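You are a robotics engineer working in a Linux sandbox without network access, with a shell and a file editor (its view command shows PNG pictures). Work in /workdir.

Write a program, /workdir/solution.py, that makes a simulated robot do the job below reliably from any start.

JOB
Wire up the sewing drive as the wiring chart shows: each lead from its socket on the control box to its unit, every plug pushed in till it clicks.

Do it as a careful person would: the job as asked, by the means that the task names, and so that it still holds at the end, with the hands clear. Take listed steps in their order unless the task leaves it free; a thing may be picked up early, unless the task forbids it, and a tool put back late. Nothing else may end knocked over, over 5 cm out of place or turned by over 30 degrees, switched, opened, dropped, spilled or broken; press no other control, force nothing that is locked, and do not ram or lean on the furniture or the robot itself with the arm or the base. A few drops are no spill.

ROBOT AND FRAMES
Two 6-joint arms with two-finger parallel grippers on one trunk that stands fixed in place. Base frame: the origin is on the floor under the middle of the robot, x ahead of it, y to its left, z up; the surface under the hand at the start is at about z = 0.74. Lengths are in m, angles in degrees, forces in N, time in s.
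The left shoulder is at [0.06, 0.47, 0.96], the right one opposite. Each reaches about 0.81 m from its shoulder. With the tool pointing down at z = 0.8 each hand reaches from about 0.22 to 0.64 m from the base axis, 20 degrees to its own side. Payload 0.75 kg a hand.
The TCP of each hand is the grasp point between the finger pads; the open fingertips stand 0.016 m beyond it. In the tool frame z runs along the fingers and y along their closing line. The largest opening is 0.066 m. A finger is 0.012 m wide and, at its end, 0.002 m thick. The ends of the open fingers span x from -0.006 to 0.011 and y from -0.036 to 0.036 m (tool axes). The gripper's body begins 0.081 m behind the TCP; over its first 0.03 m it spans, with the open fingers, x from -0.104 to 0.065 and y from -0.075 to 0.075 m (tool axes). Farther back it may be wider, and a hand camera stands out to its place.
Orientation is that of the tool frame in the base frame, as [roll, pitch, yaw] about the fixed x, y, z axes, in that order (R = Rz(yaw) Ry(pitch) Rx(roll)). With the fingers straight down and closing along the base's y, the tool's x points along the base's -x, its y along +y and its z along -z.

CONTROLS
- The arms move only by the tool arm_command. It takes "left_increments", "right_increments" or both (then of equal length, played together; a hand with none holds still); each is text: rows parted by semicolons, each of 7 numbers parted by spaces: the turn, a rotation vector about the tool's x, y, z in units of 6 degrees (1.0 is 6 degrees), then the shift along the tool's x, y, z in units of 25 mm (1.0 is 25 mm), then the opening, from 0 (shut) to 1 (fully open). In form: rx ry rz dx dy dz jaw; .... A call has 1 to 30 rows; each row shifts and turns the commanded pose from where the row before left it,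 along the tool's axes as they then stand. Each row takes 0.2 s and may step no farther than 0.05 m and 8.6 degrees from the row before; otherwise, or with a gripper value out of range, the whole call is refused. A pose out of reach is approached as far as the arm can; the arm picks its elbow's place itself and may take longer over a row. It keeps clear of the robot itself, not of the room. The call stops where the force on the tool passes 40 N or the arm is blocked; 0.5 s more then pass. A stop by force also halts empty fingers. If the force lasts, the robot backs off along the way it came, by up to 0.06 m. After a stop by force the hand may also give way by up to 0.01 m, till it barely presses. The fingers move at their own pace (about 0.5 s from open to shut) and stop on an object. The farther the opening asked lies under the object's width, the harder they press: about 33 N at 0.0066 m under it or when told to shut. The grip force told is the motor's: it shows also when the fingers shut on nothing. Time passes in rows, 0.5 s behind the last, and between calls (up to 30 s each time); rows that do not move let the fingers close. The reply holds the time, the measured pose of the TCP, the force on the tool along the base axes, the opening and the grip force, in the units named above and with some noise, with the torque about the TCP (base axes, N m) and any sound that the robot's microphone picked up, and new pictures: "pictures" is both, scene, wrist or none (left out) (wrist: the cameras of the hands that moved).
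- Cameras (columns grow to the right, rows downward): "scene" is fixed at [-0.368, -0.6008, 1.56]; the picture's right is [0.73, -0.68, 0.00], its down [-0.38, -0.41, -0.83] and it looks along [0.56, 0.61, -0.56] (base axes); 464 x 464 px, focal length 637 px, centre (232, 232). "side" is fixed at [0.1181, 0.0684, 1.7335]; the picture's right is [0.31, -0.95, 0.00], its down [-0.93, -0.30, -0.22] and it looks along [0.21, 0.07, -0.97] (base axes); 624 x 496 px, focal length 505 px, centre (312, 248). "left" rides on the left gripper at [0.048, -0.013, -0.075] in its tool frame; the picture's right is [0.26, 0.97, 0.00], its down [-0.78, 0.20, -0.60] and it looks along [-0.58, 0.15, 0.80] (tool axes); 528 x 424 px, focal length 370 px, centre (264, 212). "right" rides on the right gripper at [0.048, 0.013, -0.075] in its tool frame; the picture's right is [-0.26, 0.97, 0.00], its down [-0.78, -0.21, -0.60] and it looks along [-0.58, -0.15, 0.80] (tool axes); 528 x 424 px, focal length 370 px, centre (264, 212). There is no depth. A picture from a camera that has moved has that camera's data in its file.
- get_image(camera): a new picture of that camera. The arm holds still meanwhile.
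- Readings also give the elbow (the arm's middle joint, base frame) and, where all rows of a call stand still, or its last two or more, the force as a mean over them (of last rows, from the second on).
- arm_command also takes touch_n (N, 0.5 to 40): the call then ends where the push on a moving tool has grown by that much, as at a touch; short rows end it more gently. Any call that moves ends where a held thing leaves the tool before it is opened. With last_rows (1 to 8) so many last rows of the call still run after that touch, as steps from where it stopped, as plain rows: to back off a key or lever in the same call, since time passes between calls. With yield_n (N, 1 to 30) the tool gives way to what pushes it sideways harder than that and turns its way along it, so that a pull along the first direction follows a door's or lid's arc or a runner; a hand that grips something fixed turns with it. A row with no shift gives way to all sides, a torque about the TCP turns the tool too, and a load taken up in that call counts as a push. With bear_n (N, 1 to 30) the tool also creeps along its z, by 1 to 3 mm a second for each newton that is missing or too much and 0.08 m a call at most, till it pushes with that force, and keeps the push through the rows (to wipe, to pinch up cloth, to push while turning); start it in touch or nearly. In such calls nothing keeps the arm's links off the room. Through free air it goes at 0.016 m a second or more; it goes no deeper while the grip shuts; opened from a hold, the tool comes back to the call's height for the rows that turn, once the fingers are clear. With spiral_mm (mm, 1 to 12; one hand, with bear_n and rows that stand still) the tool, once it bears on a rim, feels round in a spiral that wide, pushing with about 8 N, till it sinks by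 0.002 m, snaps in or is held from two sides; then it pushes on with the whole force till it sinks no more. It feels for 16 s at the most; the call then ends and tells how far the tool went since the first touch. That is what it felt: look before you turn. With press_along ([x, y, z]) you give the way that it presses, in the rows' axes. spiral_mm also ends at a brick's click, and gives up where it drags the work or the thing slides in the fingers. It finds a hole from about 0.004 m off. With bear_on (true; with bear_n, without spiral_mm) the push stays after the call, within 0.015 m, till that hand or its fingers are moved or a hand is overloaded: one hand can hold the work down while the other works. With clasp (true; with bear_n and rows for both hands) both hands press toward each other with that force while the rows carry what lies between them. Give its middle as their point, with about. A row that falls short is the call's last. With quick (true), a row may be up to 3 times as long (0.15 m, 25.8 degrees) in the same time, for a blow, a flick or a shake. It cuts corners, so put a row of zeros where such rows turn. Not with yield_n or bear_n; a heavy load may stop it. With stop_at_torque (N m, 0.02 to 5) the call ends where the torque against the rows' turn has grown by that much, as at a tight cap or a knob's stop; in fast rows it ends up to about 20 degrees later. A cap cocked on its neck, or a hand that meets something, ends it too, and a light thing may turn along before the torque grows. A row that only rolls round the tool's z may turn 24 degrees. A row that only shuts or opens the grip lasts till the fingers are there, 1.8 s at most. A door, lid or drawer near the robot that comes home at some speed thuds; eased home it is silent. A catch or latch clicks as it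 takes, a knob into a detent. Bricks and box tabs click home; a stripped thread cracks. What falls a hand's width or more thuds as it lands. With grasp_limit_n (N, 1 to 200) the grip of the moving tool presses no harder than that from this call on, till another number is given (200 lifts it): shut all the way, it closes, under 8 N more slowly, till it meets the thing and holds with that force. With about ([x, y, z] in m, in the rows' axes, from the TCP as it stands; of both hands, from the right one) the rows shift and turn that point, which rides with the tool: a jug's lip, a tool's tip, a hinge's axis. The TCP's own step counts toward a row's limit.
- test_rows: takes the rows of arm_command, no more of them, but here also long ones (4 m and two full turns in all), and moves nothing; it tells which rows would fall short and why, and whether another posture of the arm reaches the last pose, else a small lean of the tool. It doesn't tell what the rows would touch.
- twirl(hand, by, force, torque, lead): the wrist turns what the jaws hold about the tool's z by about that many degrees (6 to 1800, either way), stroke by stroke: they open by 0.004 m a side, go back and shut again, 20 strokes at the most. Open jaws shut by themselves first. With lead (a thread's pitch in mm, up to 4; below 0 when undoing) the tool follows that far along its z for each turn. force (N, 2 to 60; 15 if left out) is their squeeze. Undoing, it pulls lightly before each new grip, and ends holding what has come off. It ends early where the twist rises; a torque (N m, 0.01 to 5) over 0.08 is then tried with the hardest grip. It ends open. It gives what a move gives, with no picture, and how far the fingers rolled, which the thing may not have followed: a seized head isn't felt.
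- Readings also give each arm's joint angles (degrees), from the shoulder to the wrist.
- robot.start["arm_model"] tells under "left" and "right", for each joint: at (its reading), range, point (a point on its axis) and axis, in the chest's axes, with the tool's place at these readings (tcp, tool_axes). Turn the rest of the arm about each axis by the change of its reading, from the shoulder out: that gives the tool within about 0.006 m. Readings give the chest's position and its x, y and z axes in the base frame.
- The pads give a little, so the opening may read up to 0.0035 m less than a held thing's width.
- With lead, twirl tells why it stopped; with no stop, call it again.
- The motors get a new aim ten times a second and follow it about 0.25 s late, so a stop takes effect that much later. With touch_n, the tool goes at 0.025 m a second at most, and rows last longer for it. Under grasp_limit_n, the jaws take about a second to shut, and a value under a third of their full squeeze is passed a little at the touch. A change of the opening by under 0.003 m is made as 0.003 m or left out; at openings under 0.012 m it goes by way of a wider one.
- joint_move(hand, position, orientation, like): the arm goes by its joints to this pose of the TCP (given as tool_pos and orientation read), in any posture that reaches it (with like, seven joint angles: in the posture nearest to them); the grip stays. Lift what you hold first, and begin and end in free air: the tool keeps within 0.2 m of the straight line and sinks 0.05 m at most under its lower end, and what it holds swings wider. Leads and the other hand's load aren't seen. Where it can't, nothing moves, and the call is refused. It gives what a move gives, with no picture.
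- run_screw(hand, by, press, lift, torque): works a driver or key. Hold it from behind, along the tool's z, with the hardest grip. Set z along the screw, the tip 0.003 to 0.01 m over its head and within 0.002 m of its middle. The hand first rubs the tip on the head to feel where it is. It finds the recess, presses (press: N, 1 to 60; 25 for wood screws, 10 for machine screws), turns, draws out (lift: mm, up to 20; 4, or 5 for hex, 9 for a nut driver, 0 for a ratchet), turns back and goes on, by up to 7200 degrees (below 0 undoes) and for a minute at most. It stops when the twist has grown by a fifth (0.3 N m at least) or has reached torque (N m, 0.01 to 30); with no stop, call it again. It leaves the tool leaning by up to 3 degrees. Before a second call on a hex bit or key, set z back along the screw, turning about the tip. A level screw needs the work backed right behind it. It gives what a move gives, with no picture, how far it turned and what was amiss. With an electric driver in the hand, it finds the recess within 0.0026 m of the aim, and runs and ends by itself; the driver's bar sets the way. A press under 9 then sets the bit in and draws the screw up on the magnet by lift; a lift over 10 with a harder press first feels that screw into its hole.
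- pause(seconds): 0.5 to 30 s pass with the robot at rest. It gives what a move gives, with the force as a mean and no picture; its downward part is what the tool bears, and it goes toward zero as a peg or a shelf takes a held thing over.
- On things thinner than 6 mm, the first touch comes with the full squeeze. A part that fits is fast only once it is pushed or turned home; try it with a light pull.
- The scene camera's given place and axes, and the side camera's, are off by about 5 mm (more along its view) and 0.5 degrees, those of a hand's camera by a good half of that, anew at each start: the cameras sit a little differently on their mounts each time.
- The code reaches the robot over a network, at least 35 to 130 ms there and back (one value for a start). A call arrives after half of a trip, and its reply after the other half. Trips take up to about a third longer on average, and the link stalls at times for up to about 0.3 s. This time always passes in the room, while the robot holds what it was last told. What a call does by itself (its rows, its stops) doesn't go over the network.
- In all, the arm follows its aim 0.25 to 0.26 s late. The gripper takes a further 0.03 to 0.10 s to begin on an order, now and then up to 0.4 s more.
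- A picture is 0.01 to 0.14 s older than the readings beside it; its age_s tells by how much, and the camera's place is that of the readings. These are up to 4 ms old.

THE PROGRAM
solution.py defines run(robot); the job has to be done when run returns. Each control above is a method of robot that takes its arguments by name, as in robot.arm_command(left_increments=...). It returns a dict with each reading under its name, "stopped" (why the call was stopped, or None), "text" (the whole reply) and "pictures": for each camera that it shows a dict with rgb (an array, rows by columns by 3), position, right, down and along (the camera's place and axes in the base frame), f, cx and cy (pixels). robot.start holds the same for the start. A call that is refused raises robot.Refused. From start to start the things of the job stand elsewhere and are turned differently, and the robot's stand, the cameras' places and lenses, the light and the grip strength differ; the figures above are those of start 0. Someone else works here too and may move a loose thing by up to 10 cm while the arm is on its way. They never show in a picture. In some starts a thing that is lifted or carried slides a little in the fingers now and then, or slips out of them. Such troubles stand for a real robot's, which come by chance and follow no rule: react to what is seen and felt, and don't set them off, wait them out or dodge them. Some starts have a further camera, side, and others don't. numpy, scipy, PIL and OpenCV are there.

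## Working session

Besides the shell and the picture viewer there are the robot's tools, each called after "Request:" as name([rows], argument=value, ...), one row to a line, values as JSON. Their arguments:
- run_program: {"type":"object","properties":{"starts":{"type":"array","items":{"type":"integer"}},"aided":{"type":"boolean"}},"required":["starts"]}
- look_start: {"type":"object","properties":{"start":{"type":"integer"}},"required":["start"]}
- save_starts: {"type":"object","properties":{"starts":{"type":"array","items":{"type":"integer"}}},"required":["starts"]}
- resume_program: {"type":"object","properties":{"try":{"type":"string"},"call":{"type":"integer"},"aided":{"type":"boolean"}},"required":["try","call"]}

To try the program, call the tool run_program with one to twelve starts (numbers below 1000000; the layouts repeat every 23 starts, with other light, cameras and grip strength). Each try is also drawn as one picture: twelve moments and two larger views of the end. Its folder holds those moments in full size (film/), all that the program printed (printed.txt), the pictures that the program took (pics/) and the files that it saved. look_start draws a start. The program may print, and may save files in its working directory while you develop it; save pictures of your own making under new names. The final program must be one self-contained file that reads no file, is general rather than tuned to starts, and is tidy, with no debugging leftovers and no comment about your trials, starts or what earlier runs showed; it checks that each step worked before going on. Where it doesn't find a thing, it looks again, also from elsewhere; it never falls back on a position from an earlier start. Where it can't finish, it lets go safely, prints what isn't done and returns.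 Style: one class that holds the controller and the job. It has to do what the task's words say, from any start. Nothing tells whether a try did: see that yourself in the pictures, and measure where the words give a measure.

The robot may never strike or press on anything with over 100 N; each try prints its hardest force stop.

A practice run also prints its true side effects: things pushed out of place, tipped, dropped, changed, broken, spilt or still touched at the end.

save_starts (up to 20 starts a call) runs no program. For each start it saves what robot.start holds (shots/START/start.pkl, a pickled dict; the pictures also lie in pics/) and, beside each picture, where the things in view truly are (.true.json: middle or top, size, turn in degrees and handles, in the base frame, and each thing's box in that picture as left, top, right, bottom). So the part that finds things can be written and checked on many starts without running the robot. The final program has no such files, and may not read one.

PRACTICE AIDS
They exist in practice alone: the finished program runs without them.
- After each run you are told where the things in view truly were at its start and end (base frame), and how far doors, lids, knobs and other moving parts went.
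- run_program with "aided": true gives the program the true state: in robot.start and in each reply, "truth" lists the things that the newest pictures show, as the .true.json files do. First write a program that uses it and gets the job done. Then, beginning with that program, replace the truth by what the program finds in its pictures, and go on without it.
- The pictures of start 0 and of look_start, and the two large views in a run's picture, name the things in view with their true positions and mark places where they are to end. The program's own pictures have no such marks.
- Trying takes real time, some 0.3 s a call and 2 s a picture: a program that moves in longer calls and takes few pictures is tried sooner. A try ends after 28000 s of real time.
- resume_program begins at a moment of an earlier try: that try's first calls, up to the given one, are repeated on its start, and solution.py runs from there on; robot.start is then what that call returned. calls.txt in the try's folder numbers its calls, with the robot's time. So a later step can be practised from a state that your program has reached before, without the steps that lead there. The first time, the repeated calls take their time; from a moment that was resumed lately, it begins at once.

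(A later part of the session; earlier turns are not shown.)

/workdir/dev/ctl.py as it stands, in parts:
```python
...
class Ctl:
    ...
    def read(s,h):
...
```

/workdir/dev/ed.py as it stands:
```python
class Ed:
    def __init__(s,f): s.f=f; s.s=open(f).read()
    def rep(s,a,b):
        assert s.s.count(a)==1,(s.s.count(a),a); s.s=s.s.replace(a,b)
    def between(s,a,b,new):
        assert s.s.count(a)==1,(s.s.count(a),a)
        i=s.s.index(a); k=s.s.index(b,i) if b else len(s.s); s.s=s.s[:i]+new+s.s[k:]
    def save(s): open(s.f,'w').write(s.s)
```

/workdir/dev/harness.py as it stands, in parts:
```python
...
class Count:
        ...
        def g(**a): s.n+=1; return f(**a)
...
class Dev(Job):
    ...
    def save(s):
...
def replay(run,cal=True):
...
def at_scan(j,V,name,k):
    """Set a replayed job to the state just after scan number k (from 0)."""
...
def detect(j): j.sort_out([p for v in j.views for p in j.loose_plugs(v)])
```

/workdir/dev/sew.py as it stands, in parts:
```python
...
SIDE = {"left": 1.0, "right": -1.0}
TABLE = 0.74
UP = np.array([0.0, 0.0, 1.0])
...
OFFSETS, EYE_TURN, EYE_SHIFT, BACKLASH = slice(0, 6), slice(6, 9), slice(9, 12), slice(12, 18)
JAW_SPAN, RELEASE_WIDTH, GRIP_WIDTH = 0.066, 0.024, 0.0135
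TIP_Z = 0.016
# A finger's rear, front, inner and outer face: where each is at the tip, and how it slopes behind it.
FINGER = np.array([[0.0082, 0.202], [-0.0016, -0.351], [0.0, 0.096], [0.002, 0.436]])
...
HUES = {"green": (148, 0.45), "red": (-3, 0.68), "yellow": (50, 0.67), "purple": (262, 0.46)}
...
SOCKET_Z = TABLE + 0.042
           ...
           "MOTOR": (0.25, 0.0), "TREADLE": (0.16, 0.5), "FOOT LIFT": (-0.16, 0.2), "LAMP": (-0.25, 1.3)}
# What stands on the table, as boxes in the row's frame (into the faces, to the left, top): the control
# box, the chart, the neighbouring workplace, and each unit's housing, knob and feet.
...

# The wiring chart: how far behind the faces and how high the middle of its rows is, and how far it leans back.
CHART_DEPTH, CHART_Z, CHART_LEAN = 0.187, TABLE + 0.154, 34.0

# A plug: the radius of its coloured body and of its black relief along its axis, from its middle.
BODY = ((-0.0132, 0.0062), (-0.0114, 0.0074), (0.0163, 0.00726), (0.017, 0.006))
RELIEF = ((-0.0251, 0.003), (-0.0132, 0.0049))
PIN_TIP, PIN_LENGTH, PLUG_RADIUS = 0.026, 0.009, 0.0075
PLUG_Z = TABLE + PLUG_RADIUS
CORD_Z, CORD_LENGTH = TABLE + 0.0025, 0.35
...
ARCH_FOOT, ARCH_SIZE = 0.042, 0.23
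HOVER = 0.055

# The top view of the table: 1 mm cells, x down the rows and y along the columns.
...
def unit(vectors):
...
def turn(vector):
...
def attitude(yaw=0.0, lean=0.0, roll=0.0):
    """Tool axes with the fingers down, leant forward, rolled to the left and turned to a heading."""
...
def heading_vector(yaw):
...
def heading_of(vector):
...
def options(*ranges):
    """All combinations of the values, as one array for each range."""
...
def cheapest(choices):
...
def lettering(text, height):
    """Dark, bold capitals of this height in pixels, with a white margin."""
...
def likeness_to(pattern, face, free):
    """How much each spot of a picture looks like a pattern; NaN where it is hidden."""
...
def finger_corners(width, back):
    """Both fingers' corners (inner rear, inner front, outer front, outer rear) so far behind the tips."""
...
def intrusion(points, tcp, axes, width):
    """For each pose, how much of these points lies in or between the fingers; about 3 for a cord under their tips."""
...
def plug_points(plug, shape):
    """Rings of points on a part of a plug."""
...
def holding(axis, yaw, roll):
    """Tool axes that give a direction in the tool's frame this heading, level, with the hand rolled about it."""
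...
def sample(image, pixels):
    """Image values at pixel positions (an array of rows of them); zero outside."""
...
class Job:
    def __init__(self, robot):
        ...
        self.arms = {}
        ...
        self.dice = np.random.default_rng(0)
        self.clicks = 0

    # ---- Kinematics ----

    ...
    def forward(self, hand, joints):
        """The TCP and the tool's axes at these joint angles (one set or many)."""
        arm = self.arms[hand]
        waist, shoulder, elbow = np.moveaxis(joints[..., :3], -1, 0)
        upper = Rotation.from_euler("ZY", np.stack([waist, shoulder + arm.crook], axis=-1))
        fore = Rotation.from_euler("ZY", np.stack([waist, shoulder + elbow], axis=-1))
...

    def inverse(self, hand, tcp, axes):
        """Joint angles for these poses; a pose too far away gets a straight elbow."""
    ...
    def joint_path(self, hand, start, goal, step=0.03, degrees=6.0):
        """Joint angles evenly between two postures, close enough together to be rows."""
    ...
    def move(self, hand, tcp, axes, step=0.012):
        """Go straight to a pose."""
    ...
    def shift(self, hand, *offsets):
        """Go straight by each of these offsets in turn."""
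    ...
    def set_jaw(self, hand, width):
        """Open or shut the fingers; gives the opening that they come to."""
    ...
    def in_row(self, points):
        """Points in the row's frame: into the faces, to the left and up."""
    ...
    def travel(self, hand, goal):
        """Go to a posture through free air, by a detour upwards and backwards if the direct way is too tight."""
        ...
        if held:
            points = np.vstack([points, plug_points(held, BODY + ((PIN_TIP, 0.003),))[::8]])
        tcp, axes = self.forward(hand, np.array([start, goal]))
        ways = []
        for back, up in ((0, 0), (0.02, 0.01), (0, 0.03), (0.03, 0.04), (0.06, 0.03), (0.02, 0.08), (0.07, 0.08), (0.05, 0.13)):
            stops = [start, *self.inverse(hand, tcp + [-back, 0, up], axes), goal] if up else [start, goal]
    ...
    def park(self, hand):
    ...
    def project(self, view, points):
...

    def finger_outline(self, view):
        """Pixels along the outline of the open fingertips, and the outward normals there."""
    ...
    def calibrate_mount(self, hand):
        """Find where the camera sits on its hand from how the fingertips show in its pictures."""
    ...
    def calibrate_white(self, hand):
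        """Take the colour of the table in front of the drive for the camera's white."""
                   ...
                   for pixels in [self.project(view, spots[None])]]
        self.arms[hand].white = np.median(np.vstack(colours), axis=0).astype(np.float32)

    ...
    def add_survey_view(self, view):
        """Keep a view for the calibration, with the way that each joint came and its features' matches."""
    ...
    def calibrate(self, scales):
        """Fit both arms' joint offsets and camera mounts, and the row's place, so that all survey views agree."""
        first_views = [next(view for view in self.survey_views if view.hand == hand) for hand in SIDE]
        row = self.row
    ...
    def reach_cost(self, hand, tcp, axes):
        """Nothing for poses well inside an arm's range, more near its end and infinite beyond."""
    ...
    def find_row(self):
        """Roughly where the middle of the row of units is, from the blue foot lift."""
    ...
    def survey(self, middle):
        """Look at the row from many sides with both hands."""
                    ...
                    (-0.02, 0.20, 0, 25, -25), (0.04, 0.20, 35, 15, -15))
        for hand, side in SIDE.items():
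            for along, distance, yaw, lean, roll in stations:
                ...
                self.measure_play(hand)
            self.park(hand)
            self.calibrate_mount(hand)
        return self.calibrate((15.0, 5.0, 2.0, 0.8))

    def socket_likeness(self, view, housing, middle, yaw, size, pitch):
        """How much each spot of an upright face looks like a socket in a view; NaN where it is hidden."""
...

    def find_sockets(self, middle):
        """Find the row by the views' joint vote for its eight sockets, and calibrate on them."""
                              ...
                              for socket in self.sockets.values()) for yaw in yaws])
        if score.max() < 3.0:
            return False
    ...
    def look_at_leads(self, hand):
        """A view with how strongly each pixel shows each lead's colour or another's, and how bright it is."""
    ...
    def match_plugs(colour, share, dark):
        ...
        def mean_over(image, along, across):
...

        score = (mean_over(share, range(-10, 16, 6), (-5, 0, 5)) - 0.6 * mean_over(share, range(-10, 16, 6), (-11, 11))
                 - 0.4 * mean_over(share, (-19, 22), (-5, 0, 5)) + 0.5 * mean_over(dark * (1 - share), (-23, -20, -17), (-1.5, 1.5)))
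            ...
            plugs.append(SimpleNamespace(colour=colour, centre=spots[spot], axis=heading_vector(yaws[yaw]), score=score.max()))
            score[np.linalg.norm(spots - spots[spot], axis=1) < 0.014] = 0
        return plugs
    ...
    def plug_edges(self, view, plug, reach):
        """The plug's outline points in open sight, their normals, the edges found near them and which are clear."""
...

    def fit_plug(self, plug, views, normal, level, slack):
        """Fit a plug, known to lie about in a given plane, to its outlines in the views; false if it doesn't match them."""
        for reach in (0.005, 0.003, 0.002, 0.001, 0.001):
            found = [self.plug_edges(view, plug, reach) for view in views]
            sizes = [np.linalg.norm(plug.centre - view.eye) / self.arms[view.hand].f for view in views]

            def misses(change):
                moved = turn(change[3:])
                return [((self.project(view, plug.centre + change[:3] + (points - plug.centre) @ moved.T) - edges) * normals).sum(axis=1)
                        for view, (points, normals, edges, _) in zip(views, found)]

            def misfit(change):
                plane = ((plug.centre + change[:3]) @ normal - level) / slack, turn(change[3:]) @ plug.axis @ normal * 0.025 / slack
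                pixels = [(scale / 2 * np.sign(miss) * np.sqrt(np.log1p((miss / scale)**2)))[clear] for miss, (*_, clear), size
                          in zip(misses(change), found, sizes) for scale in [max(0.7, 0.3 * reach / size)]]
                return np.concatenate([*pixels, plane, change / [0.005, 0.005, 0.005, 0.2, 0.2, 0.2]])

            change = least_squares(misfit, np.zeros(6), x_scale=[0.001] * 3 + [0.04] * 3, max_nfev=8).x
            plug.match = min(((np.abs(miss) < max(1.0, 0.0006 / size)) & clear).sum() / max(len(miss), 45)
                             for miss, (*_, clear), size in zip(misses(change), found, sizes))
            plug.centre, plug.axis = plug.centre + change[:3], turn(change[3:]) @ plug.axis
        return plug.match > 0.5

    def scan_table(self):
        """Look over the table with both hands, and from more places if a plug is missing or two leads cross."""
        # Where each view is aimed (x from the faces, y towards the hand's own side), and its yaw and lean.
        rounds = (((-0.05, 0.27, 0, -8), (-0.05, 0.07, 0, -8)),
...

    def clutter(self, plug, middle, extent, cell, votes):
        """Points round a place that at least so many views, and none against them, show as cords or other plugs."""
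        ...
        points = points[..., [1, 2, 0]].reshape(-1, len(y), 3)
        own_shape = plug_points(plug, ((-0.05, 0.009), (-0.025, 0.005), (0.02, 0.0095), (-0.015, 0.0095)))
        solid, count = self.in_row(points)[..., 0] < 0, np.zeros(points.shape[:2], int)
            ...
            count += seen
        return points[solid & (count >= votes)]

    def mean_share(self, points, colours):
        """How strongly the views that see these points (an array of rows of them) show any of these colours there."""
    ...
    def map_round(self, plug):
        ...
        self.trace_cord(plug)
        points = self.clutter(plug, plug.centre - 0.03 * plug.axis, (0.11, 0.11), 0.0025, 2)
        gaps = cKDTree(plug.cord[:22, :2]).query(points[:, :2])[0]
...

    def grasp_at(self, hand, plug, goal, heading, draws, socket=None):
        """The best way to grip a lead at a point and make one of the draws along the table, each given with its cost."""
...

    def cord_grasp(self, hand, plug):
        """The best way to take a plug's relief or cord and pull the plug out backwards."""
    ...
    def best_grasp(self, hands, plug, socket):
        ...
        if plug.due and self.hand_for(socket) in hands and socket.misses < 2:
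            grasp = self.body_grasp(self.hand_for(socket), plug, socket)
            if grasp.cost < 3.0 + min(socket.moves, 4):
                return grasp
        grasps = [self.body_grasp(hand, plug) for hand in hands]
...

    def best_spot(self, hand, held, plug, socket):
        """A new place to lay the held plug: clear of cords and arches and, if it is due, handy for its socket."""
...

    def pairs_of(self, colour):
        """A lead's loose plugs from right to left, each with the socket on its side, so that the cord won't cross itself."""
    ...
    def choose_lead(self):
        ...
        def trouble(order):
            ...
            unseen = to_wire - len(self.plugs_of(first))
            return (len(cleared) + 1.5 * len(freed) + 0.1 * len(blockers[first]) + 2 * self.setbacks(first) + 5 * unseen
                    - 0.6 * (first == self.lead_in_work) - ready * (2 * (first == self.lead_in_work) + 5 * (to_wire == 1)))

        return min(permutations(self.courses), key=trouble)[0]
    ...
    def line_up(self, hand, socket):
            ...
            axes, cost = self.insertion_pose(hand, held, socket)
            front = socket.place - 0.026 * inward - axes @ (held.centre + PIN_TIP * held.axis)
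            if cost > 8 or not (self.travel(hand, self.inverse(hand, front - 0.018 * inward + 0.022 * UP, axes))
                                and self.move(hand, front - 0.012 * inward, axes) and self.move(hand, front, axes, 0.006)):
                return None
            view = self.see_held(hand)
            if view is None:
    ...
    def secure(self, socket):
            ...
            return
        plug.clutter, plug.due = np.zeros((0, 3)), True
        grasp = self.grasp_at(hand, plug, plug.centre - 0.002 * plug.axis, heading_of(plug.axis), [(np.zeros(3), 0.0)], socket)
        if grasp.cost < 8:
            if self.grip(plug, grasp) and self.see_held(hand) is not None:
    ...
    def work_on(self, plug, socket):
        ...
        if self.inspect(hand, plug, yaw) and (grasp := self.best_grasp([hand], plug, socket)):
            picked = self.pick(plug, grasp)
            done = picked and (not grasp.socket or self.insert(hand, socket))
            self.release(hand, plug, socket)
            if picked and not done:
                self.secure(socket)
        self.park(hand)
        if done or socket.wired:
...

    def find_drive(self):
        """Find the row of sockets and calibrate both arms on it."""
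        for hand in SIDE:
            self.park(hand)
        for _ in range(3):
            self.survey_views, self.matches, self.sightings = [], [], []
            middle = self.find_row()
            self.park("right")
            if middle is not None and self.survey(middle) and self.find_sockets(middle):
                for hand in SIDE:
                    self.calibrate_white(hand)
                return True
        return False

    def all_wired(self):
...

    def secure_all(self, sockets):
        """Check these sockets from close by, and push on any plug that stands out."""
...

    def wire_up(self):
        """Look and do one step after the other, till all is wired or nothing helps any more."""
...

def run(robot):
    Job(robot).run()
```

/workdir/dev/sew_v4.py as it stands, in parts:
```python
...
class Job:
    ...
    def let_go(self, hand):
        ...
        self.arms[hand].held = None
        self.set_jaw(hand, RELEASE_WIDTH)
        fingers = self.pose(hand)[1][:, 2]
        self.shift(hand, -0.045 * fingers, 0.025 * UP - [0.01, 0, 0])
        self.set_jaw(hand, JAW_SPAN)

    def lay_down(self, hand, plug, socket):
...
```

View /workdir/v/a.png

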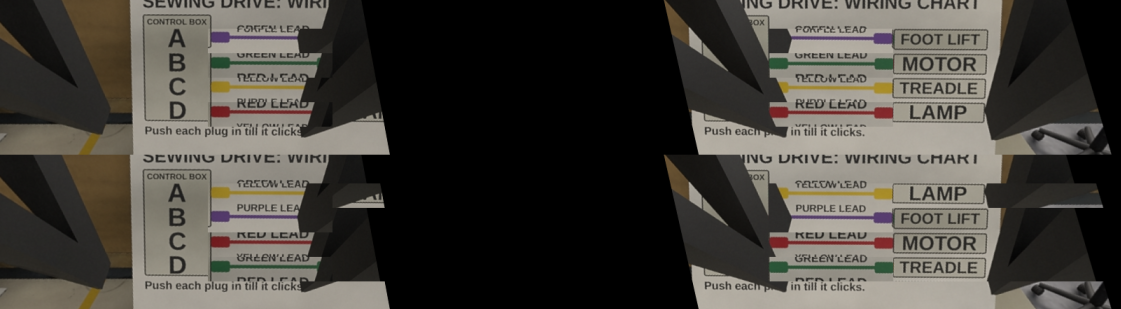

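```bash
cd /workdir/dev
awk 'length>120{print NR": "$0}' sew.py
```

```text
50: FIXTURES = [(0.0, 0.10, -0.088, 0.088, 0.85), (0.085, 0.5, -0.5, 0.5, 0.87), (0.12, 0.5, -0.5, 0.9, 1.02), (-0.5, 0.5, 0.36, 0.9, 0.80)] + [
352:         aims = np.vstack([self.joint_path(hand, start, goal, 0.045, 8.0) for start, goal in zip([arm.aim, *aims], aims)])
480:         for back, up in ((0, 0), (0.02, 0.01), (0, 0.03), (0.03, 0.04), (0.06, 0.03), (0.02, 0.08), (0.07, 0.08), (0.05, 0.13)):
514:         """Part of a picture redrawn as a face at this heading, upright or leaning back, looks from straight in front."""
584:             misfit(least_squares(misfit, arm.error[EYE_SHIFT].copy(), x_scale=0.001, loss="soft_l1", f_scale=reach / 10).x)
591:         spots = np.r_[self.row[:2], TABLE] + options(np.arange(-0.15, -0.02, 0.005), np.arange(-0.25, 0.25, 0.005), [0]).T
592:         colours = [sample(view.rgb, pixels)[sample(view.free, pixels) > 0] for view in self.survey_views if view.hand == hand
694:         stations = ((0.25, 0.17, -25, 15, 5), (0.24, 0.18, 5, 18, -10), (0.22, 0.19, 35, 15, -20), (0.16, 0.17, 20, 22, -5),
695:                     (0.17, 0.17, -20, 18, -5), (0.10, 0.34, -35, 0, 15), (0.0, 0.36, -10, 10, -5), (0.02, 0.20, -30, 20, 10),
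730:                                                       (0.002 * half + 1e-6, 0.02), 0.001) for view in self.survey_views])
731:                 planes.append((np.nansum(np.maximum(maps, 0)**2, axis=0) / (np.isfinite(maps).sum(axis=0) + 1)).max(axis=0))
734:         score = np.array([sum(np.roll(votes[socket.housing], np.round(socket.along * heading_vector(yaw + 90)[:2] * [-500, 1000]).astype(int), (0, 1))
761:         """How well each socket's name matches the lettering that a view shows beside each lead's colour on the chart."""
768:             likeness = np.fmax.reduce([likeness_to(lettering(name, height), face, free) for height in np.geomspace(14, 28, 18)])
775:         if best.min() < 0.68 or (best - second).min() < 0.06 or any(len(set(ends)) < len(HUES) for ends in leads.reshape(2, -1)):
814:         view.foreign = {colour: np.any([view.shares[other] > 0.4 for other in HUES if other != colour], axis=0).astype(np.uint8)
857:                  - 0.4 * mean_over(share, (-19, 22), (-5, 0, 5)) + 0.5 * mean_over(dark * (1 - share), (-23, -20, -17), (-1.5, 1.5)))
861:             plugs.append(SimpleNamespace(colour=colour, centre=spots[spot], axis=heading_vector(yaws[yaw]), score=score.max()))
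895:         """Fit a plug, known to lie about in a given plane, to its outlines in the views; false if it doesn't match them."""
902:                 return [((self.project(view, plug.centre + change[:3] + (points - plug.centre) @ moved.T) - edges) * normals).sum(axis=1)
906:                 plane = ((plug.centre + change[:3]) @ normal - level) / slack, turn(change[3:]) @ plug.axis @ normal * 0.025 / slack
907:                 pixels = [(scale / 2 * np.sign(miss) * np.sqrt(np.log1p((miss / scale)**2)))[clear] for miss, (*_, clear), size
999:         points = np.stack(np.meshgrid(TABLE + np.arange(0.002, 0.06, 0.004), middle[0] + x, middle[1] + y, indexing="ij"), axis=-1)
1047:         """Nothing for poses that keep the wished gap to the drive, more for tighter ones and infinite where they would touch."""
1070:         return np.maximum(margin - np.minimum(*(self.arch_gap(colour, centre + along * axis) for along in (0.017, -0.04))), 0)
1099:             holds = (SimpleNamespace(centre=np.array([0.0026, 0, 0.011]), axis=attitude(0, angle)[0]) for angle in leans)
1115:         cost += 0.2 * (roll / 16)**2 + 0.15 * (width < 0.025) + 0.2 * self.setbacks(plug.colour) * self.dice.random(len(cost))
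1120:             cost += np.max([self.tightness(tcp - back * axes[..., 2], axes, opening, 0.008) for back, opening in poses], axis=0) / 2
1124:         """The best way to grip a lead at a point and make one of the draws along the table, each given with its cost."""
1131:                 cost += sum(0.3 * intrusion(plug.clutter, tcp + share * draw, axes, np.full(len(tcp), GRIP_WIDTH)) for share in shares)
1132:                 cost += np.maximum(*(self.tightness(tcp + share * draw, axes, GRIP_WIDTH, 0.005) for share in (0.5, 1.0)))
1135:                 cost += sum(99 * (self.arch_gap(colour, goal) < 0.004 and self.arch_gap(colour, goal + draw) > max(-0.02, self.arch_gap(colour, goal)))
1139:         return SimpleNamespace(hand=hand, tcp=tcp[best], axes=axes[best], point=point[best], width=width[best], draw=draws[draw][0],
1140:                                cost=np.min(costs), by_body=np.linalg.norm(goal - plug.centre) < -BODY[0][0], socket=socket)
1143:         """The best way to take a plug by its body and draw it from under cords, for a socket or else just to move it."""
1145:         draws = [length * ahead for length in (0.0, -0.02, -0.04, 0.02, 0.04)] + [0.03 * away, 0.06 * away, 0.04 * (away - ahead)]
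1148:                                       [(draw, cost + 0.3 * (along / (0.006 if socket else 0.012))**2) for draw, cost in draws], socket)
1161:                 cost = 1.5 + (bend / 60)**2 + (max(0.05 - pull, 0) / 0.015)**2 + 99 * (abs(self.in_row(goal + draw)[1]) > 0.31)
1167:         """The best way for one of these hands to take a plug: for its socket if that can be done well, else to move it."""
1189:         spots = options(self.row[0] - np.arange(0.0, 0.3, 0.003), self.row[1] + np.arange(-0.31, 0.31, 0.003), [CORD_Z]).T
1218:         x, y, yaw, roll = options(self.row[0] - np.arange(0.09, 0.27, 0.015), self.row[1] + np.arange(-0.28, 0.29, 0.02),
1225:         outline = np.vstack([finger_corners(RELEASE_WIDTH, 0.0).reshape(-1, 3), plug_points(held, RELIEF + BODY + ((PIN_TIP, 0.0025),))])
1234:             cost += (depth / 0.01)**2 if colour in (self.lead_in_work, *self.wired_leads()) else np.minimum(depth / 0.03, 0.7)
1235:         cost += sum((0.3 if plug.due else 1.2) * np.exp(-((spots - used)**2).sum(axis=1) / 0.05**2) for used in socket.spots)
1238:             cost += sum(np.minimum(self.reach_cost(taker, spots + [0, -SIDE[taker] * rolled, 0.012], attitude(yaw, 22)), 1.5)
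1251:         """A lead's loose plugs from right to left, each with the socket on its side, so that the cord won't cross itself."""
1278:                     - 0.6 * (first == self.lead_in_work) - ready * (2 * (first == self.lead_in_work) + 5 * (to_wire == 1)))
1315:             costs.append(min(self.body_grasp(self.hand_for(socket), plug, socket).cost, 3.0) + (max(0.17 - room, 0) / 0.04)**2
1335:             return self.step(*min(free, key=lambda pair: pair[1].setbacks - self.caught(colour, pair[0].centre, pair[0].axis)), False)
1362:         guesses = [SimpleNamespace(colour=plug.colour, centre=centres[score.argmax()], axis=way * plug.axis) for way in (1, -1)]
1376:             found = found or self.find_again(view, plug, 0.006) or self.find_aloft(view, plug) or self.find_again(view, plug, 0.02)
1386:         if not (self.travel(hand, self.inverse(hand, grasp.tcp - HOVER * axes[:, 2], axes)) and self.move(hand, grasp.tcp - 0.026 * axes[:, 2], axes)):
1388:         view, seen, normal = self.look_at_leads(hand), SimpleNamespace(**vars(plug)), unit(UP - plug.axis[2] * plug.axis)
1415:         """Take a plug, draw it from under any cords and, if it is held by its body, lift it and see how it lies in the fingers."""
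1426:             plug = SimpleNamespace(colour=held.colour, centre=view.tcp + view.tool @ (held.centre * [1, 0, 1] + slid * held.axis),
1438:         for width, offsets in ((RELEASE_WIDTH, [-0.01 * fingers]), (0.042, [-0.035 * fingers, 0.025 * UP - [0.01, 0, 0]])):
1460:                                 and self.move(hand, front - 0.012 * inward, axes) and self.move(hand, front, axes, 0.006)):
1547:         for view in self.close_views(self.hand_for(socket), socket.place - 0.02 * heading_vector(self.row[2]), self.row[2]):
1565:         grasp = self.grasp_at(hand, plug, plug.centre - 0.002 * plug.axis, heading_of(plug.axis), [(np.zeros(3), 0.0)], socket)
1620:             own = sorted((socket for socket in sockets if self.hand_for(socket) == hand), key=lambda socket: socket.along)
```

```bash
cd /workdir/dev; cp sew.py sew_v9.py; cat > e3.py <<'EOF'
from ed import Ed
e=Ed('sew.py'); R=e.rep
e.between('# What stands on the table, as boxes','# The wiring chart: how far','''# What stands on the table, as boxes in the row's frame (near, far, right, left, top): the control box,
# the chart's foot and face, the neighbouring workplace, and each unit's housing, knob and feet.
FIXTURES = [(0.0, 0.10, -0.088, 0.088, 0.85), (0.085, 0.5, -0.5, 0.5, 0.87), (0.12, 0.5, -0.5, 0.9, 1.02),
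            (-0.5, 0.5, 0.36, 0.9, 0.80)]
FIXTURES += [(near, 0.06, along - half, along + half, top) for along in (-0.25, -0.16, 0.16, 0.25)
             for near, half, top in ((0.0, 0.025, 0.812), (0.01, 0.02, 0.875), (0.01, 0.04, 0.75))]

''')
R('''        aims = np.vstack([self.joint_path(hand, start, goal, 0.045, 8.0) for start, goal in zip([arm.aim, *aims], aims)])''',
  '''        aims = np.vstack([self.joint_path(hand, *ends, 0.045, 8.0) for ends in zip([arm.aim, *aims], aims)])''')
R('''        ways = []
        for back, up in ((0, 0), (0.02, 0.01), (0, 0.03), (0.03, 0.04), (0.06, 0.03), (0.02, 0.08), (0.07, 0.08), (0.05, 0.13)):''',
'''        ways = []
        for back, up in DETOURS:''')
R('''HOVER = 0.055
''','''
# How far over a plug a hand waits, and the detours (back, up) that it may take on its way.
HOVER = 0.055
DETOURS = ((0, 0), (0.02, 0.01), (0, 0.03), (0.03, 0.04), (0.06, 0.03), (0.02, 0.08), (0.07, 0.08), (0.05, 0.13))
''')
R('''"""Part of a picture redrawn as a face at this heading, upright or leaning back, looks from straight in front."""''',
  '''"""Part of a picture redrawn as a face with this heading and backward lean looks from straight in front."""''')
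R('''            misfit(least_squares(misfit, arm.error[EYE_SHIFT].copy(), x_scale=0.001, loss="soft_l1", f_scale=reach / 10).x)
''','''            fit = least_squares(misfit, arm.error[EYE_SHIFT].copy(), x_scale=0.001, loss="soft_l1", f_scale=reach / 10)
            arm.error[EYE_SHIFT] = fit.x
''')
e.between('''        spots = np.r_[self.row[:2], TABLE] + options(''','''        self.arms[hand].white =''','''        patch = options(np.arange(-0.15, -0.02, 0.005), np.arange(-0.25, 0.25, 0.005), [0]).T
        colours = []
        for view in self.survey_views_of(hand):
            pixels = self.project(view, np.r_[self.row[:2], TABLE] + patch[None])
            colours.append(sample(view.rgb, pixels)[sample(view.free, pixels) > 0])
''')
R('''        arm = self.arms[hand]
        views = [view for view in self.survey_views if view.hand == hand]
''','''        arm, views = self.arms[hand], self.survey_views_of(hand)
''')
R('''[next(view for view in self.survey_views if view.hand == hand) for hand in SIDE]''','''[self.survey_views_of(hand)[0] for hand in SIDE]''')
R('''    def finger_outline(self, view):''','''    def survey_views_of(self, hand):
        return [view for view in self.survey_views if view.hand == hand]

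    def finger_outline(self, view):''')
e.between('''        stations = ((0.25, 0.17, -25, 15, 5)''','''        for hand, side in SIDE.items():''','''        stations = ((0.25, 0.17, -25, 15, 5), (0.24, 0.18, 5, 18, -10), (0.22, 0.19, 35, 15, -20),
                    (0.16, 0.17, 20, 22, -5), (0.17, 0.17, -20, 18, -5), (0.10, 0.34, -35, 0, 15),
                    (0.0, 0.36, -10, 10, -5), (0.02, 0.20, -30, 20, 10), (-0.02, 0.20, 0, 25, -25),
                    (0.04, 0.20, 35, 15, -15))
''')
R('''            self.park(hand)
            self.calibrate_mount(hand)
''','''            self.park(hand)
            if not self.survey_views_of(hand):
                return False
            self.calibrate_mount(hand)
''')
e.between('''    def find_sockets(self, middle):''','''        if score.max() < 3.0:''','''    def socket_votes(self, housing, middle, half):
        """How much the survey views agree on a socket at each millimetre along a level line across the table."""
        maps = np.array([self.socket_likeness(view, housing, middle, 0, (0.002 * half + 1e-6, 0.02), 0.001)
                         for view in self.survey_views])
        return (np.nansum(np.maximum(maps, 0)**2, axis=0) / (np.isfinite(maps).sum(axis=0) + 1)).max(axis=0)

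    def find_sockets(self, middle):
        """Find the row by the views' joint vote for its eight sockets, and calibrate on them."""
        depths, half, yaws = middle[0] + np.arange(-0.06, 0.061, 0.002), 400, np.arange(-12.0, 12.1, 0.25)
        score = np.zeros((len(yaws), len(depths), 2 * half + 1))
        for housing in {socket.housing for socket in self.sockets.values()}:
            votes = [self.socket_votes(housing, np.array([x, middle[1], SOCKET_Z]), half) for x in depths]
            votes = maximum_filter(np.array(votes), 3)
            for socket in self.sockets.values():
                if socket.housing == housing:
                    shifts = np.round(socket.along * heading_vector(yaws + 90)[:, :2] * [-500, 1000]).astype(int)
                    score += [np.roll(votes, shift, (0, 1)) for shift in shifts]
''')
R('''"""How well each socket's name matches the lettering that a view shows beside each lead's colour on the chart."""''',
  '''"""How well each socket's name matches the lettering beside each lead's colour in a view of the chart."""''')
R('''            likeness = np.fmax.reduce([likeness_to(lettering(name, height), face, free) for height in np.geomspace(14, 28, 18)])
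''','''            patterns = [lettering(name, height) for height in np.geomspace(14, 28, 18)]
            likeness = np.fmax.reduce([likeness_to(pattern, face, free) for pattern in patterns])
''')
R('''        if best.min() < 0.68 or (best - second).min() < 0.06 or any(len(set(ends)) < len(HUES) for ends in leads.reshape(2, -1)):
''','''        one_each = all(len(set(ends)) == len(HUES) for ends in np.split(leads, 2))
        if not one_each or best.min() < 0.65 or (best - second).min() < 0.06:
''')
R('''        view.foreign = {colour: np.any([view.shares[other] > 0.4 for other in HUES if other != colour], axis=0).astype(np.uint8)
                        for colour in HUES}
''','''        shown = {colour: (share > 0.4).astype(np.uint8) for colour, share in view.shares.items()}
        view.foreign = {colour: np.max([shown[other] for other in HUES if other != colour], axis=0) for colour in HUES}
''')
e.between('''        score = (mean_over(share, range(-10, 16, 6), (-5, 0, 5))''','''            score[np.linalg.norm(spots - spots[spot]''','''        body, beside = (mean_over(share, range(-10, 16, 6), across) for across in ((-5, 0, 5), (-11, 11)))
        beyond = mean_over(share, (-19, 22), (-5, 0, 5))
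        relief = mean_over(dark * (1 - share), (-23, -20, -17), (-1.5, 1.5))
        score, plugs = body - 0.6 * beside - 0.4 * beyond + 0.5 * relief, []
        while (best := score.max()) > 0.85:
            spot, yaw = np.unravel_index(score.argmax(), score.shape)
            plugs.append(SimpleNamespace(colour=colour, centre=spots[spot], axis=heading_vector(yaws[yaw]), score=best))
''')
e.between('''    def fit_plug(self, plug, views, normal, level, slack):''','''    def scan_table(self):''','''    def fit_plug(self, plug, views, normal, level, slack):
        """Fit a plug that lies about in a given plane to its outlines in the views; false if it doesn't match them."""
        def misses(change):
            """For each view, by how many pixels the shifted and turned plug misses the edges."""
            for view, (points, normals, edges, _) in zip(views, found):
                moved = plug.centre + change[:3] + (points - plug.centre) @ turn(change[3:]).T
                yield ((self.project(view, moved) - edges) * normals).sum(axis=1)

        def misfit(change):
            pixels = []
            for miss, (*_, clear), size in zip(misses(change), found, sizes):
                scale = max(0.7, 0.3 * reach / size)
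                pixels.append((scale / 2 * np.sign(miss) * np.sqrt(np.log1p((miss / scale)**2)))[clear])
            height, tilt = (plug.centre + change[:3]) @ normal - level, turn(change[3:]) @ plug.axis @ normal
            return np.concatenate([*pixels, [height / slack, 0.025 * tilt / slack], change / np.repeat([0.005, 0.2], 3)])

        for reach in (0.005, 0.003, 0.002, 0.001, 0.001):
            found = [self.plug_edges(view, plug, reach) for view in views]
            sizes = [np.linalg.norm(plug.centre - view.eye) / self.arms[view.hand].f for view in views]
            best = least_squares(misfit, np.zeros(6), x_scale=np.repeat([0.001, 0.04], 3), max_nfev=8).x
            plug.match = min(((np.abs(miss) < max(1.0, 0.0006 / size)) & clear).sum() / max(len(miss), 45)
                             for miss, (*_, clear), size in zip(misses(best), found, sizes))
            plug.centre, plug.axis = plug.centre + best[:3], turn(best[3:]) @ plug.axis
        return plug.match > 0.5

''')
R('''            return np.concatenate([*pixels, [height / slack, 0.025 * tilt / slack], change / np.repeat([0.005, 0.2], 3)])''',
'''            return np.r_[np.concatenate(pixels), height / slack, 0.025 * tilt / slack, change[:3] / 0.005, change[3:] / 0.2]'''.replace('change[:3] / 0.005, change[3:] / 0.2]','change / likely]'))
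R('''        def misses(change):
            """For each view''','''        likely = np.repeat([0.005, 0.2], 3)

        def misses(change):
            """For each view''')
R('x_scale=np.repeat([0.001, 0.04], 3)','x_scale=likely / 5')
e.between('''    def clutter(self, plug, middle, extent, cell, votes):''','''        own_shape =''','''    def clutter(self, plug):
        """Points round a plug that at least two views, and none against them, show as cords or other plugs."""
        middle, across = plug.centre - 0.03 * plug.axis, np.arange(-0.11, 0.11, 0.0025)
        z, x, y = np.meshgrid(np.arange(0.002, 0.06, 0.004), across, across, indexing="ij")
        points = np.stack([x + middle[0], y + middle[1], z + TABLE], axis=-1).reshape(-1, len(across), 3)
''')
R('return points[solid & (count >= votes)]','return points[solid & (count >= 2)]')
R('self.clutter(plug, plug.centre - 0.03 * plug.axis, (0.11, 0.11), 0.0025, 2)','self.clutter(plug)')
R('''"""Nothing for poses that keep the wished gap to the drive, more for tighter ones and infinite where they would touch."""''',
  '''"""Nothing for poses that keep the wished gap to the drive, more for tighter ones, infinite at a touch."""''')
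R('''        return np.maximum(margin - np.minimum(*(self.arch_gap(colour, centre + along * axis) for along in (0.017, -0.04))), 0)
''','''        front, rear = (self.arch_gap(colour, centre + along * axis) for along in (0.017, -0.04))
        return np.maximum(margin - np.minimum(front, rear), 0)
''')
R('''            holds = (SimpleNamespace(centre=np.array([0.0026, 0, 0.011]), axis=attitude(0, angle)[0]) for angle in leans)
''','''            holds = (SimpleNamespace(centre=GRIP_POINT, axis=attitude(0, angle)[0]) for angle in leans)
''')
R('''TIP_Z = 0.016
''','''TIP_Z, GRIP_POINT = 0.016, np.array([0.0026, 0.0, 0.011])
''')
R('''        cost += 0.2 * (roll / 16)**2 + 0.15 * (width < 0.025) + 0.2 * self.setbacks(plug.colour) * self.dice.random(len(cost))
''','''        cost += 0.2 * (roll / 16)**2 + 0.15 * (width < 0.025)
        cost += 0.2 * self.setbacks(plug.colour) * self.dice.random(len(cost))
''')
R('''            cost += np.max([self.tightness(tcp - back * axes[..., 2], axes, opening, 0.008) for back, opening in poses], axis=0) / 2
''','''            tight = [self.tightness(tcp - back * axes[..., 2], axes, opening, 0.008) for back, opening in poses]
            cost += np.max(tight, axis=0) / 2
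''')
e.between('''    def grasp_at(self, hand, plug, goal, heading, draws, socket=None):''','''    def cord_grasp(self''','''    def draw_cost(self, hand, plug, goal, tcp, axes, draw):
        """What speaks against drawing a gripped point of a lead along the table, for each of the tool's poses."""
        shares = np.linspace(0, 1, int(np.linalg.norm(draw) / 0.012) + 2)[1:]
        widths = np.full(len(tcp), GRIP_WIDTH)
        cost = sum(0.3 * intrusion(plug.clutter, tcp + share * draw, axes, widths) for share in shares)
        cost += np.maximum(*(self.tightness(tcp + share * draw, axes, GRIP_WIDTH, 0.005) for share in (0.5, 1.0)))
        cost += np.maximum(self.reach_cost(hand, tcp + draw, axes) - 0.5, 0)
        # Fingers inside an arch must not pull it taut.
        for colour in self.wired_leads():
            before, after = self.arch_gap(colour, goal), self.arch_gap(colour, goal + draw)
            cost += 99 * (before < 0.004 and after > max(-0.02, before))
        return cost

    def grasp_at(self, hand, plug, goal, heading, draws, socket=None):
        """The best way to grip a lead at a point and make one of the draws, which are given with their costs."""
        tcp, axes, point, width, base = self.grip_poses(hand, plug, goal, heading, socket)
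        costs = []
        for draw, outcome in draws:
            cost = base + outcome + 6 * np.linalg.norm(draw)
            if draw.any() and cost.min() < 25:
                cost += self.draw_cost(hand, plug, goal, tcp, axes, draw)
            costs.append(cost)
        draw, best = np.unravel_index(np.argmin(costs), np.shape(costs))
        return SimpleNamespace(hand=hand, tcp=tcp[best], axes=axes[best], point=point[best], width=width[best],
                               draw=draws[draw][0], cost=np.min(costs), socket=socket,
                               by_body=np.linalg.norm(goal - plug.centre) < -BODY[0][0])

    def body_grasp(self, hand, plug, socket=None):
        """The best way to take a plug by its body and draw it from under cords, for a socket or just to move it."""
        ahead, away = unit(plug.axis * [1, 1, 0]), -heading_vector(self.row[2])
        draws = [length * ahead for length in (0.0, -0.02, -0.04, 0.02, 0.04)]
        draws += [0.03 * away, 0.06 * away, 0.04 * (away - ahead)]
        outcomes, grasps = np.array([self.hindrance(plug, draw, socket) for draw in draws]), []
        places, leeway = ((-0.006, -0.003, 0.0, 0.003), 0.006) if socket else ((-0.008, -0.002, 0.004, 0.011), 0.012)
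        for along in places:
            goal, costs = plug.centre + along * plug.axis, outcomes + 0.3 * (along / leeway)**2
            grasps.append(self.grasp_at(hand, plug, goal, heading_of(plug.axis), list(zip(draws, costs)), socket))
        return cheapest(grasps)

''')
R('''                cost = 1.5 + (bend / 60)**2 + (max(0.05 - pull, 0) / 0.015)**2 + 99 * (abs(self.in_row(goal + draw)[1]) > 0.31)
''','''                astray = abs(self.in_row(goal + draw)[1]) > 0.31
                cost = 1.5 + (bend / 60)**2 + (max(0.05 - pull, 0) / 0.015)**2 + 99 * astray
''')
R('''"""The best way for one of these hands to take a plug: for its socket if that can be done well, else to move it."""''',
  '''"""The best way for one of these hands to take a plug: for its socket if that goes well, else to move it."""''')
R('''        spots = options(self.row[0] - np.arange(0.0, 0.3, 0.003), self.row[1] + np.arange(-0.31, 0.31, 0.003), [CORD_Z]).T
        others = self.mean_share(spots.reshape(100, -1, 3), set(HUES) - {colour}).ravel()
''','''        xs, ys = self.row[0] - np.arange(0.0, 0.3, 0.003), self.row[1] + np.arange(-0.31, 0.31, 0.003)
        spots = options(xs, ys, [CORD_Z]).T.reshape(len(xs), len(ys), 3)
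        others = self.mean_share(spots, set(HUES) - {colour})
''')
e.between('''    def best_spot(self, hand, held, plug, socket):''','''    def pairs_of(self''','''    def spot_cost(self, plug, socket, spots, yaw):
        """What speaks against a plug lying at each of these spots with its heading."""
        ahead = heading_vector(yaw)
        cost = np.where(self.on_bench(spots), 0, np.inf) + (np.maximum(0.285 - spots[:, 0], 0) / 0.02)**2
        cost += 0.3 * (yaw / 50)**2 + 0.1 * (self.setbacks(plug.colour) + socket.moves) * self.dice.random(len(yaw))
        gaps = cKDTree(self.foreign_cords(plug.colour)).query((spots + 0.005 * ahead)[:, :2])[0]
        cost += (np.maximum(0.035 - gaps, 0) / 0.022)**2
        for colour in set(HUES) - {plug.colour}:
            depth = self.caught(colour, spots, ahead, 0.022)
            closing = colour in (self.lead_in_work, *self.wired_leads())
            cost += (depth / 0.01)**2 if closing else np.minimum(depth / 0.03, 0.7)
        for used in socket.spots:
            cost += (0.3 if plug.due else 1.2) * np.exp(-((spots - used)**2).sum(axis=1) / 0.05**2)
        if not plug.due:
            detour = np.linalg.norm((spots - plug.centre - plug.aside) * [5, 14, 0], axis=1)
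            return cost + detour - 0.5 * ahead @ plug.axis
        taker = self.hand_for(socket)
        for rolled in (0.0, 0.025, 0.05):
            tcp = spots + [0, -SIDE[taker] * rolled, 0.012]
            cost += np.minimum(self.reach_cost(taker, tcp, attitude(yaw, 22)), 1.5)
        return cost + np.linalg.norm(spots - plug.centre, axis=1) + 2 * np.linalg.norm(spots - socket.place, axis=1)

    def best_spot(self, hand, held, plug, socket):
        """A new place to lay the held plug: clear of cords and arches and, if it is due, handy for its socket."""
        xs, ys = self.row[0] - np.arange(0.09, 0.27, 0.015), self.row[1] + np.arange(-0.28, 0.29, 0.02)
        x, y, yaw, roll = options(xs, ys, (0, 20, -20, 40, -40, 65, -65, 100, -100, 140, -140, 180), (-16, 0, 16))
        # A plug that hangs askew in the fingers is put down askew.
        lean = np.clip(np.arcsin(held.axis[2]), -0.4, 0.6)
        axes = holding(np.cos(lean) * unit(held.axis * [1, 1, 0]) + np.sin(lean) * UP, yaw, roll)
        spots = np.c_[x, y, np.full(len(x), PLUG_Z)]
        tcp = spots - axes @ held.centre
        outline = np.vstack([*finger_corners(RELEASE_WIDTH, 0.0), plug_points(held, RELIEF + BODY + PIN)])
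        tcp[:, 2] = TABLE + 0.0007 - (axes[:, 2] @ outline.T).min(axis=1)
        cost = self.reach_cost(hand, tcp, axes) + self.reach_cost(hand, tcp + HOVER * UP, axes) + 0.3 * (roll / 16)**2
        cost += self.spot_cost(plug, socket, spots, yaw)
        best = np.argsort(cost)[:3000]
        cost[best] += self.cord_cost(plug, socket, spots[best], heading_vector(yaw[best]))
        best = best[np.argsort(cost[best])[:300]]
        best = best[np.argmin(cost[best] + self.tightness(tcp[best], axes[best], RELEASE_WIDTH, 0.008))]
        socket.spots.append(spots[best])
        return tcp[best], axes[best]

''')
R('''# A plug: the radius of its coloured body and of its black relief along its axis, from its middle.
''','''# A plug: the radius of its coloured body, its black relief and its pin along its axis, from its middle.
PIN_TIP, PIN_LENGTH, PLUG_RADIUS = 0.026, 0.009, 0.0075
''')
R('''PIN_TIP, PIN_LENGTH, PLUG_RADIUS = 0.026, 0.009, 0.0075
PLUG_Z''','''PIN = ((PIN_TIP, 0.0025),)
PLUG_Z''')
R('BODY + ((PIN_TIP, 0.003),))[::8]','BODY + PIN)[::8]')
R('''"""A lead's loose plugs from right to left, each with the socket on its side, so that the cord won't cross itself."""''',
  '''"""A lead's loose plugs from right to left, each with the socket on its side, so the cord won't cross itself."""'''.replace("so the cord won't cross itself","so that no loop forms"))
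R('''            return (len(cleared) + 1.5 * len(freed) + 0.1 * len(blockers[first]) + 2 * self.setbacks(first) + 5 * unseen
                    - 0.6 * (first == self.lead_in_work) - ready * (2 * (first == self.lead_in_work) + 5 * (to_wire == 1)))
''','''            begun = first == self.lead_in_work
            return (len(cleared) + 1.5 * len(freed) + 0.1 * len(blockers[first]) + 2 * self.setbacks(first) + 5 * unseen
                    - 0.6 * begun - ready * (2 * begun + 5 * (to_wire == 1)))
''')
R('''            costs.append(min(self.body_grasp(self.hand_for(socket), plug, socket).cost, 3.0) + (max(0.17 - room, 0) / 0.04)**2
                         + socket.setbacks**2)
''','''            grasp = self.body_grasp(self.hand_for(socket), plug, socket)
            costs.append(min(grasp.cost, 3.0) + (max(0.17 - room, 0) / 0.04)**2 + socket.setbacks**2)
''')
R('''            return self.step(*min(free, key=lambda pair: pair[1].setbacks - self.caught(colour, pair[0].centre, pair[0].axis)), False)
''','''            costs = [socket.setbacks - self.caught(colour, plug.centre, plug.axis) for plug, socket in free]
            return self.step(*free[np.argmin(costs)], False)
''')
R('''        guesses = [SimpleNamespace(colour=plug.colour, centre=centres[score.argmax()], axis=way * plug.axis) for way in (1, -1)]
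''','''        centre = centres[score.argmax()]
        guesses = [SimpleNamespace(colour=plug.colour, centre=centre, axis=way * plug.axis) for way in (1, -1)]
''')
R('''            found = found or self.find_again(view, plug, 0.006) or self.find_aloft(view, plug) or self.find_again(view, plug, 0.02)
''','''            found = (found or self.find_again(view, plug, 0.006) or self.find_aloft(view, plug)
                     or self.find_again(view, plug, 0.02))
''')
R('''        if not (self.travel(hand, self.inverse(hand, grasp.tcp - HOVER * axes[:, 2], axes)) and self.move(hand, grasp.tcp - 0.026 * axes[:, 2], axes)):
            return False
        view, seen, normal = self.look_at_leads(hand), SimpleNamespace(**vars(plug)), unit(UP - plug.axis[2] * plug.axis)
''','''        if not (self.travel(hand, self.inverse(hand, grasp.tcp - HOVER * axes[:, 2], axes))
                and self.move(hand, grasp.tcp - 0.026 * axes[:, 2], axes)):
            return False
        view, seen = self.look_at_leads(hand), SimpleNamespace(**vars(plug))
        normal = unit(UP - plug.axis[2] * plug.axis)
''')
R('''"""Take a plug, draw it from under any cords and, if it is held by its body, lift it and see how it lies in the fingers."""''',
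  '''"""Take a plug and draw it from under any cords; if it is held by its body, lift it and see how it lies."""''')
R('''            plug = SimpleNamespace(colour=held.colour, centre=view.tcp + view.tool @ (held.centre * [1, 0, 1] + slid * held.axis),
                                   axis=view.tool @ held.axis)
''','''            centre = view.tcp + view.tool @ (held.centre * [1, 0, 1] + slid * held.axis)
            plug = SimpleNamespace(colour=held.colour, centre=centre, axis=view.tool @ held.axis)
''')
R('''        for width, offsets in ((RELEASE_WIDTH, [-0.01 * fingers]), (0.042, [-0.035 * fingers, 0.025 * UP - [0.01, 0, 0]])):
            self.set_jaw(hand, width)
            self.shift(hand, *offsets)
''','''        self.set_jaw(hand, RELEASE_WIDTH)
        self.shift(hand, -0.01 * fingers)
        self.set_jaw(hand, 0.042)
        self.shift(hand, -0.035 * fingers, [-0.01, 0.0, 0.025])
''')
R('''            front = socket.place - 0.026 * inward - axes @ (held.centre + PIN_TIP * held.axis)
            if cost > 8 or not (self.travel(hand, self.inverse(hand, front - 0.018 * inward + 0.022 * UP, axes))
                                and self.move(hand, front - 0.012 * inward, axes) and self.move(hand, front, axes, 0.006)):
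                return None
''','''            front = socket.place - 0.026 * inward - axes @ self.pin_tip(hand)
            if cost > 8 or not self.travel(hand, self.inverse(hand, front - 0.018 * inward + 0.022 * UP, axes)):
                return None
            if not (self.move(hand, front - 0.012 * inward, axes) and self.move(hand, front, axes, 0.006)):
                return None
''')
R('''        for view in self.close_views(self.hand_for(socket), socket.place - 0.02 * heading_vector(self.row[2]), self.row[2]):
''','''        target = socket.place - 0.02 * heading_vector(self.row[2])
        for view in self.close_views(self.hand_for(socket), target, self.row[2]):
''')
R('''        plug.clutter, plug.due = np.zeros((0, 3)), True
        grasp = self.grasp_at(hand, plug, plug.centre - 0.002 * plug.axis, heading_of(plug.axis), [(np.zeros(3), 0.0)], socket)
''','''        plug.clutter, plug.due, plug.aside = np.zeros((0, 3)), True, np.zeros(3)
        goal = plug.centre - 0.002 * plug.axis
        grasp = self.grasp_at(hand, plug, goal, heading_of(plug.axis), [(np.zeros(3), 0.0)], socket)
''')
R('''            own = sorted((socket for socket in sockets if self.hand_for(socket) == hand), key=lambda socket: socket.along)
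            for socket in own:
''','''            own = [socket for socket in sockets if self.hand_for(socket) == hand]
            for socket in sorted(own, key=lambda socket: socket.along):
''')
R('''            picked = self.pick(plug, grasp)
            done = picked and (not grasp.socket or self.insert(hand, socket))
            self.release(hand, plug, socket)
''','''            try:
                picked = self.pick(plug, grasp)
                done = picked and (not grasp.socket or self.insert(hand, socket))
            finally:
                self.release(hand, plug, socket)
''')
e.between('''    def wire_up(self):''','''def run(robot):''','''    def take_step(self):
        """Look over the table and do the next step; false if there is none left to do."""
        sockets = list(self.sockets.values())
        if all(socket.wired for socket in sockets) and self.secure_all(sockets):
            return False
        self.scan_table()
        if not self.secure_all(self.doubtful_sockets()):
            return True
        if self.plugs:
            self.work_on(*self.next_step())
            return True
        self.blank_looks += 1
        return not self.secure_all(sockets) and self.blank_looks <= 3

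    def wire_up(self):
        """Do one step after the other, till all is wired or nothing helps any more."""
        for _ in range(60):
            if not self.attempt(self.take_step, otherwise=True):
                return
        self.attempt(lambda: self.secure_all(list(self.sockets.values())))

    def attempt(self, action, otherwise=False):
        """Do a part of the job; if a move is refused or a fit breaks down, let go and get the hands clear."""
        try:
            return action()
        except (self.robot.Refused, ValueError, cv2.error) as trouble:
            print("A step was broken off:", trouble)
            for hand, arm in self.arms.items():
                if arm.held:
                    self.let_go(hand)
                self.set_jaw(hand, JAW_SPAN)
                self.park(hand)
            return otherwise

    def run(self):
        if not any(self.attempt(self.find_drive) for _ in range(3)):
            print("The sewing drive's sockets were not found.")
        elif not any(self.attempt(self.read_chart) for _ in range(2)):
            print("The wiring chart could not be read.")
        else:
            self.wire_up()
        for socket in self.sockets.values():
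            if not socket.wired:
                print(f"Not done: no lead is plugged into {socket.name}.")


''')
e.between('''    def find_drive(self):''','''    def secure_all(self''','''    def find_drive(self):
        """Find the row of sockets and calibrate both arms on it."""
        self.survey_views, self.matches, self.sightings = [], [], []
        for hand in SIDE:
            self.park(hand)
        middle = self.find_row()
        self.park("right")
        if middle is None or not self.survey(middle) or not self.find_sockets(middle):
            return False
        for hand in SIDE:
            self.calibrate_white(hand)
        return True

''')
R('''        self.clicks = 0
''','''        self.clicks = 0
        self.blank_looks = 0
''')
e.save()
EOF
python3 e3.py; awk 'length>120{print NR": "$0}' sew.py; wc -l sew.py; grep -n "all_wired" *.py | head -3
cat > cmp.py <<'EOF'
# same decisions before and after tidying?
import sys,importlib
sys.modules['sew']=importlib.import_module(sys.argv[1])
from harness import *
for name,ks in (('034_start51',(0,1,7,15)),('034_start53',(2,5))):
    j,V=replay(name)
    for k in ks:
        at_scan(j,V,name,k); detect(j); j.dice=np.random.default_rng(0)
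        for p in j.plugs: j.map_round(p)
        p,s=j.next_step(); g=j.best_grasp(SIDE,p,s); H=NS(centre=(p.centre-g.tcp)@g.axes,axis=p.axis@g.axes)
        print(name,k,p.colour,s.name,p.due,p.centre,len(p.clutter),g.hand,g.tcp,g.draw,'%.4f'%g.cost,j.best_spot(g.hand,H,p,s)[0])
j,V=replay('034_start51',False); j.log=lambda *a:0
j.survey_views=[]
for v in V[1:21]: j.add_survey_view(v)
for h in SIDE: j.calibrate_mount(h)
print(j.calibrate((15.,5.,2.,.8)),j.find_sockets(np.array([.5,0,.785])),j.row,j.arms['left'].error[:12]); j.calibrate_white('left'); print(j.arms['left'].white)
EOF
python3 cmp.py sew_v9 > /tmp/a.txt 2>&1 & python3 cmp.py sew > /tmp/b.txt 2>&1; wait; diff /tmp/a.txt /tmp/b.txt && cat /tmp/b.txt
```

```text
1736 sew.py
sew_v5.py:1403:    def all_wired(self):
sew_v5.py:1412:        return self.all_wired()
sew_v5.py:1416:            if self.all_wired() and self.final_check():
034_start51 0 purple LAMP True [ 0.3687 -0.1144  0.7474] 2631 right [ 0.3681 -0.1144  0.7583] [ 0. -0. -0.] 0.0084 [ 0.3439 -0.1394  0.759 ]
034_start51 1 purple D False [ 0.3759 -0.0266  0.7474] 2266 right [ 0.3756 -0.027   0.7577] [0. 0. 0.] 0.0083 [ 0.3293 -0.14    0.7583]
034_start51 7 red B True [0.3779 0.001  0.7474] 2431 left [0.3688 0.0296 0.7593] [ 0.013   0.0483 -0.    ] 8.5920 [0.2548 0.1206 0.7606]
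034_start51 15 green A True [ 0.3033 -0.0399  0.7474] 1667 left [ 0.3027 -0.0393  0.7593] [ 0.  0. -0.] 0.1231 [0.2991 0.0004 0.76  ]
034_start53 2 green FOOT LIFT True [ 0.3884 -0.1625  0.7474] 1277 right [ 0.3555 -0.0748  0.7565] [-0.0697  0.0392 -0.    ] 3.7435 [ 0.2658 -0.0213  0.7568]
034_start53 5 yellow C True [0.498  0.0703 0.7475] 1931 right [0.3775 0.0265 0.7577] [-0.0773 -0.0206 -0.    ] 3.4607 [0.2626 0.0108 0.7582]
True True [ 0.4908 -0.001  -0.3999] [-0.043   0.0088 -0.0049  0.0983  0.01    0.0127  0.0009  0.0001  0.0018 -0.0017  0.0013  0.004 ]
[182. 170. 149.]
```

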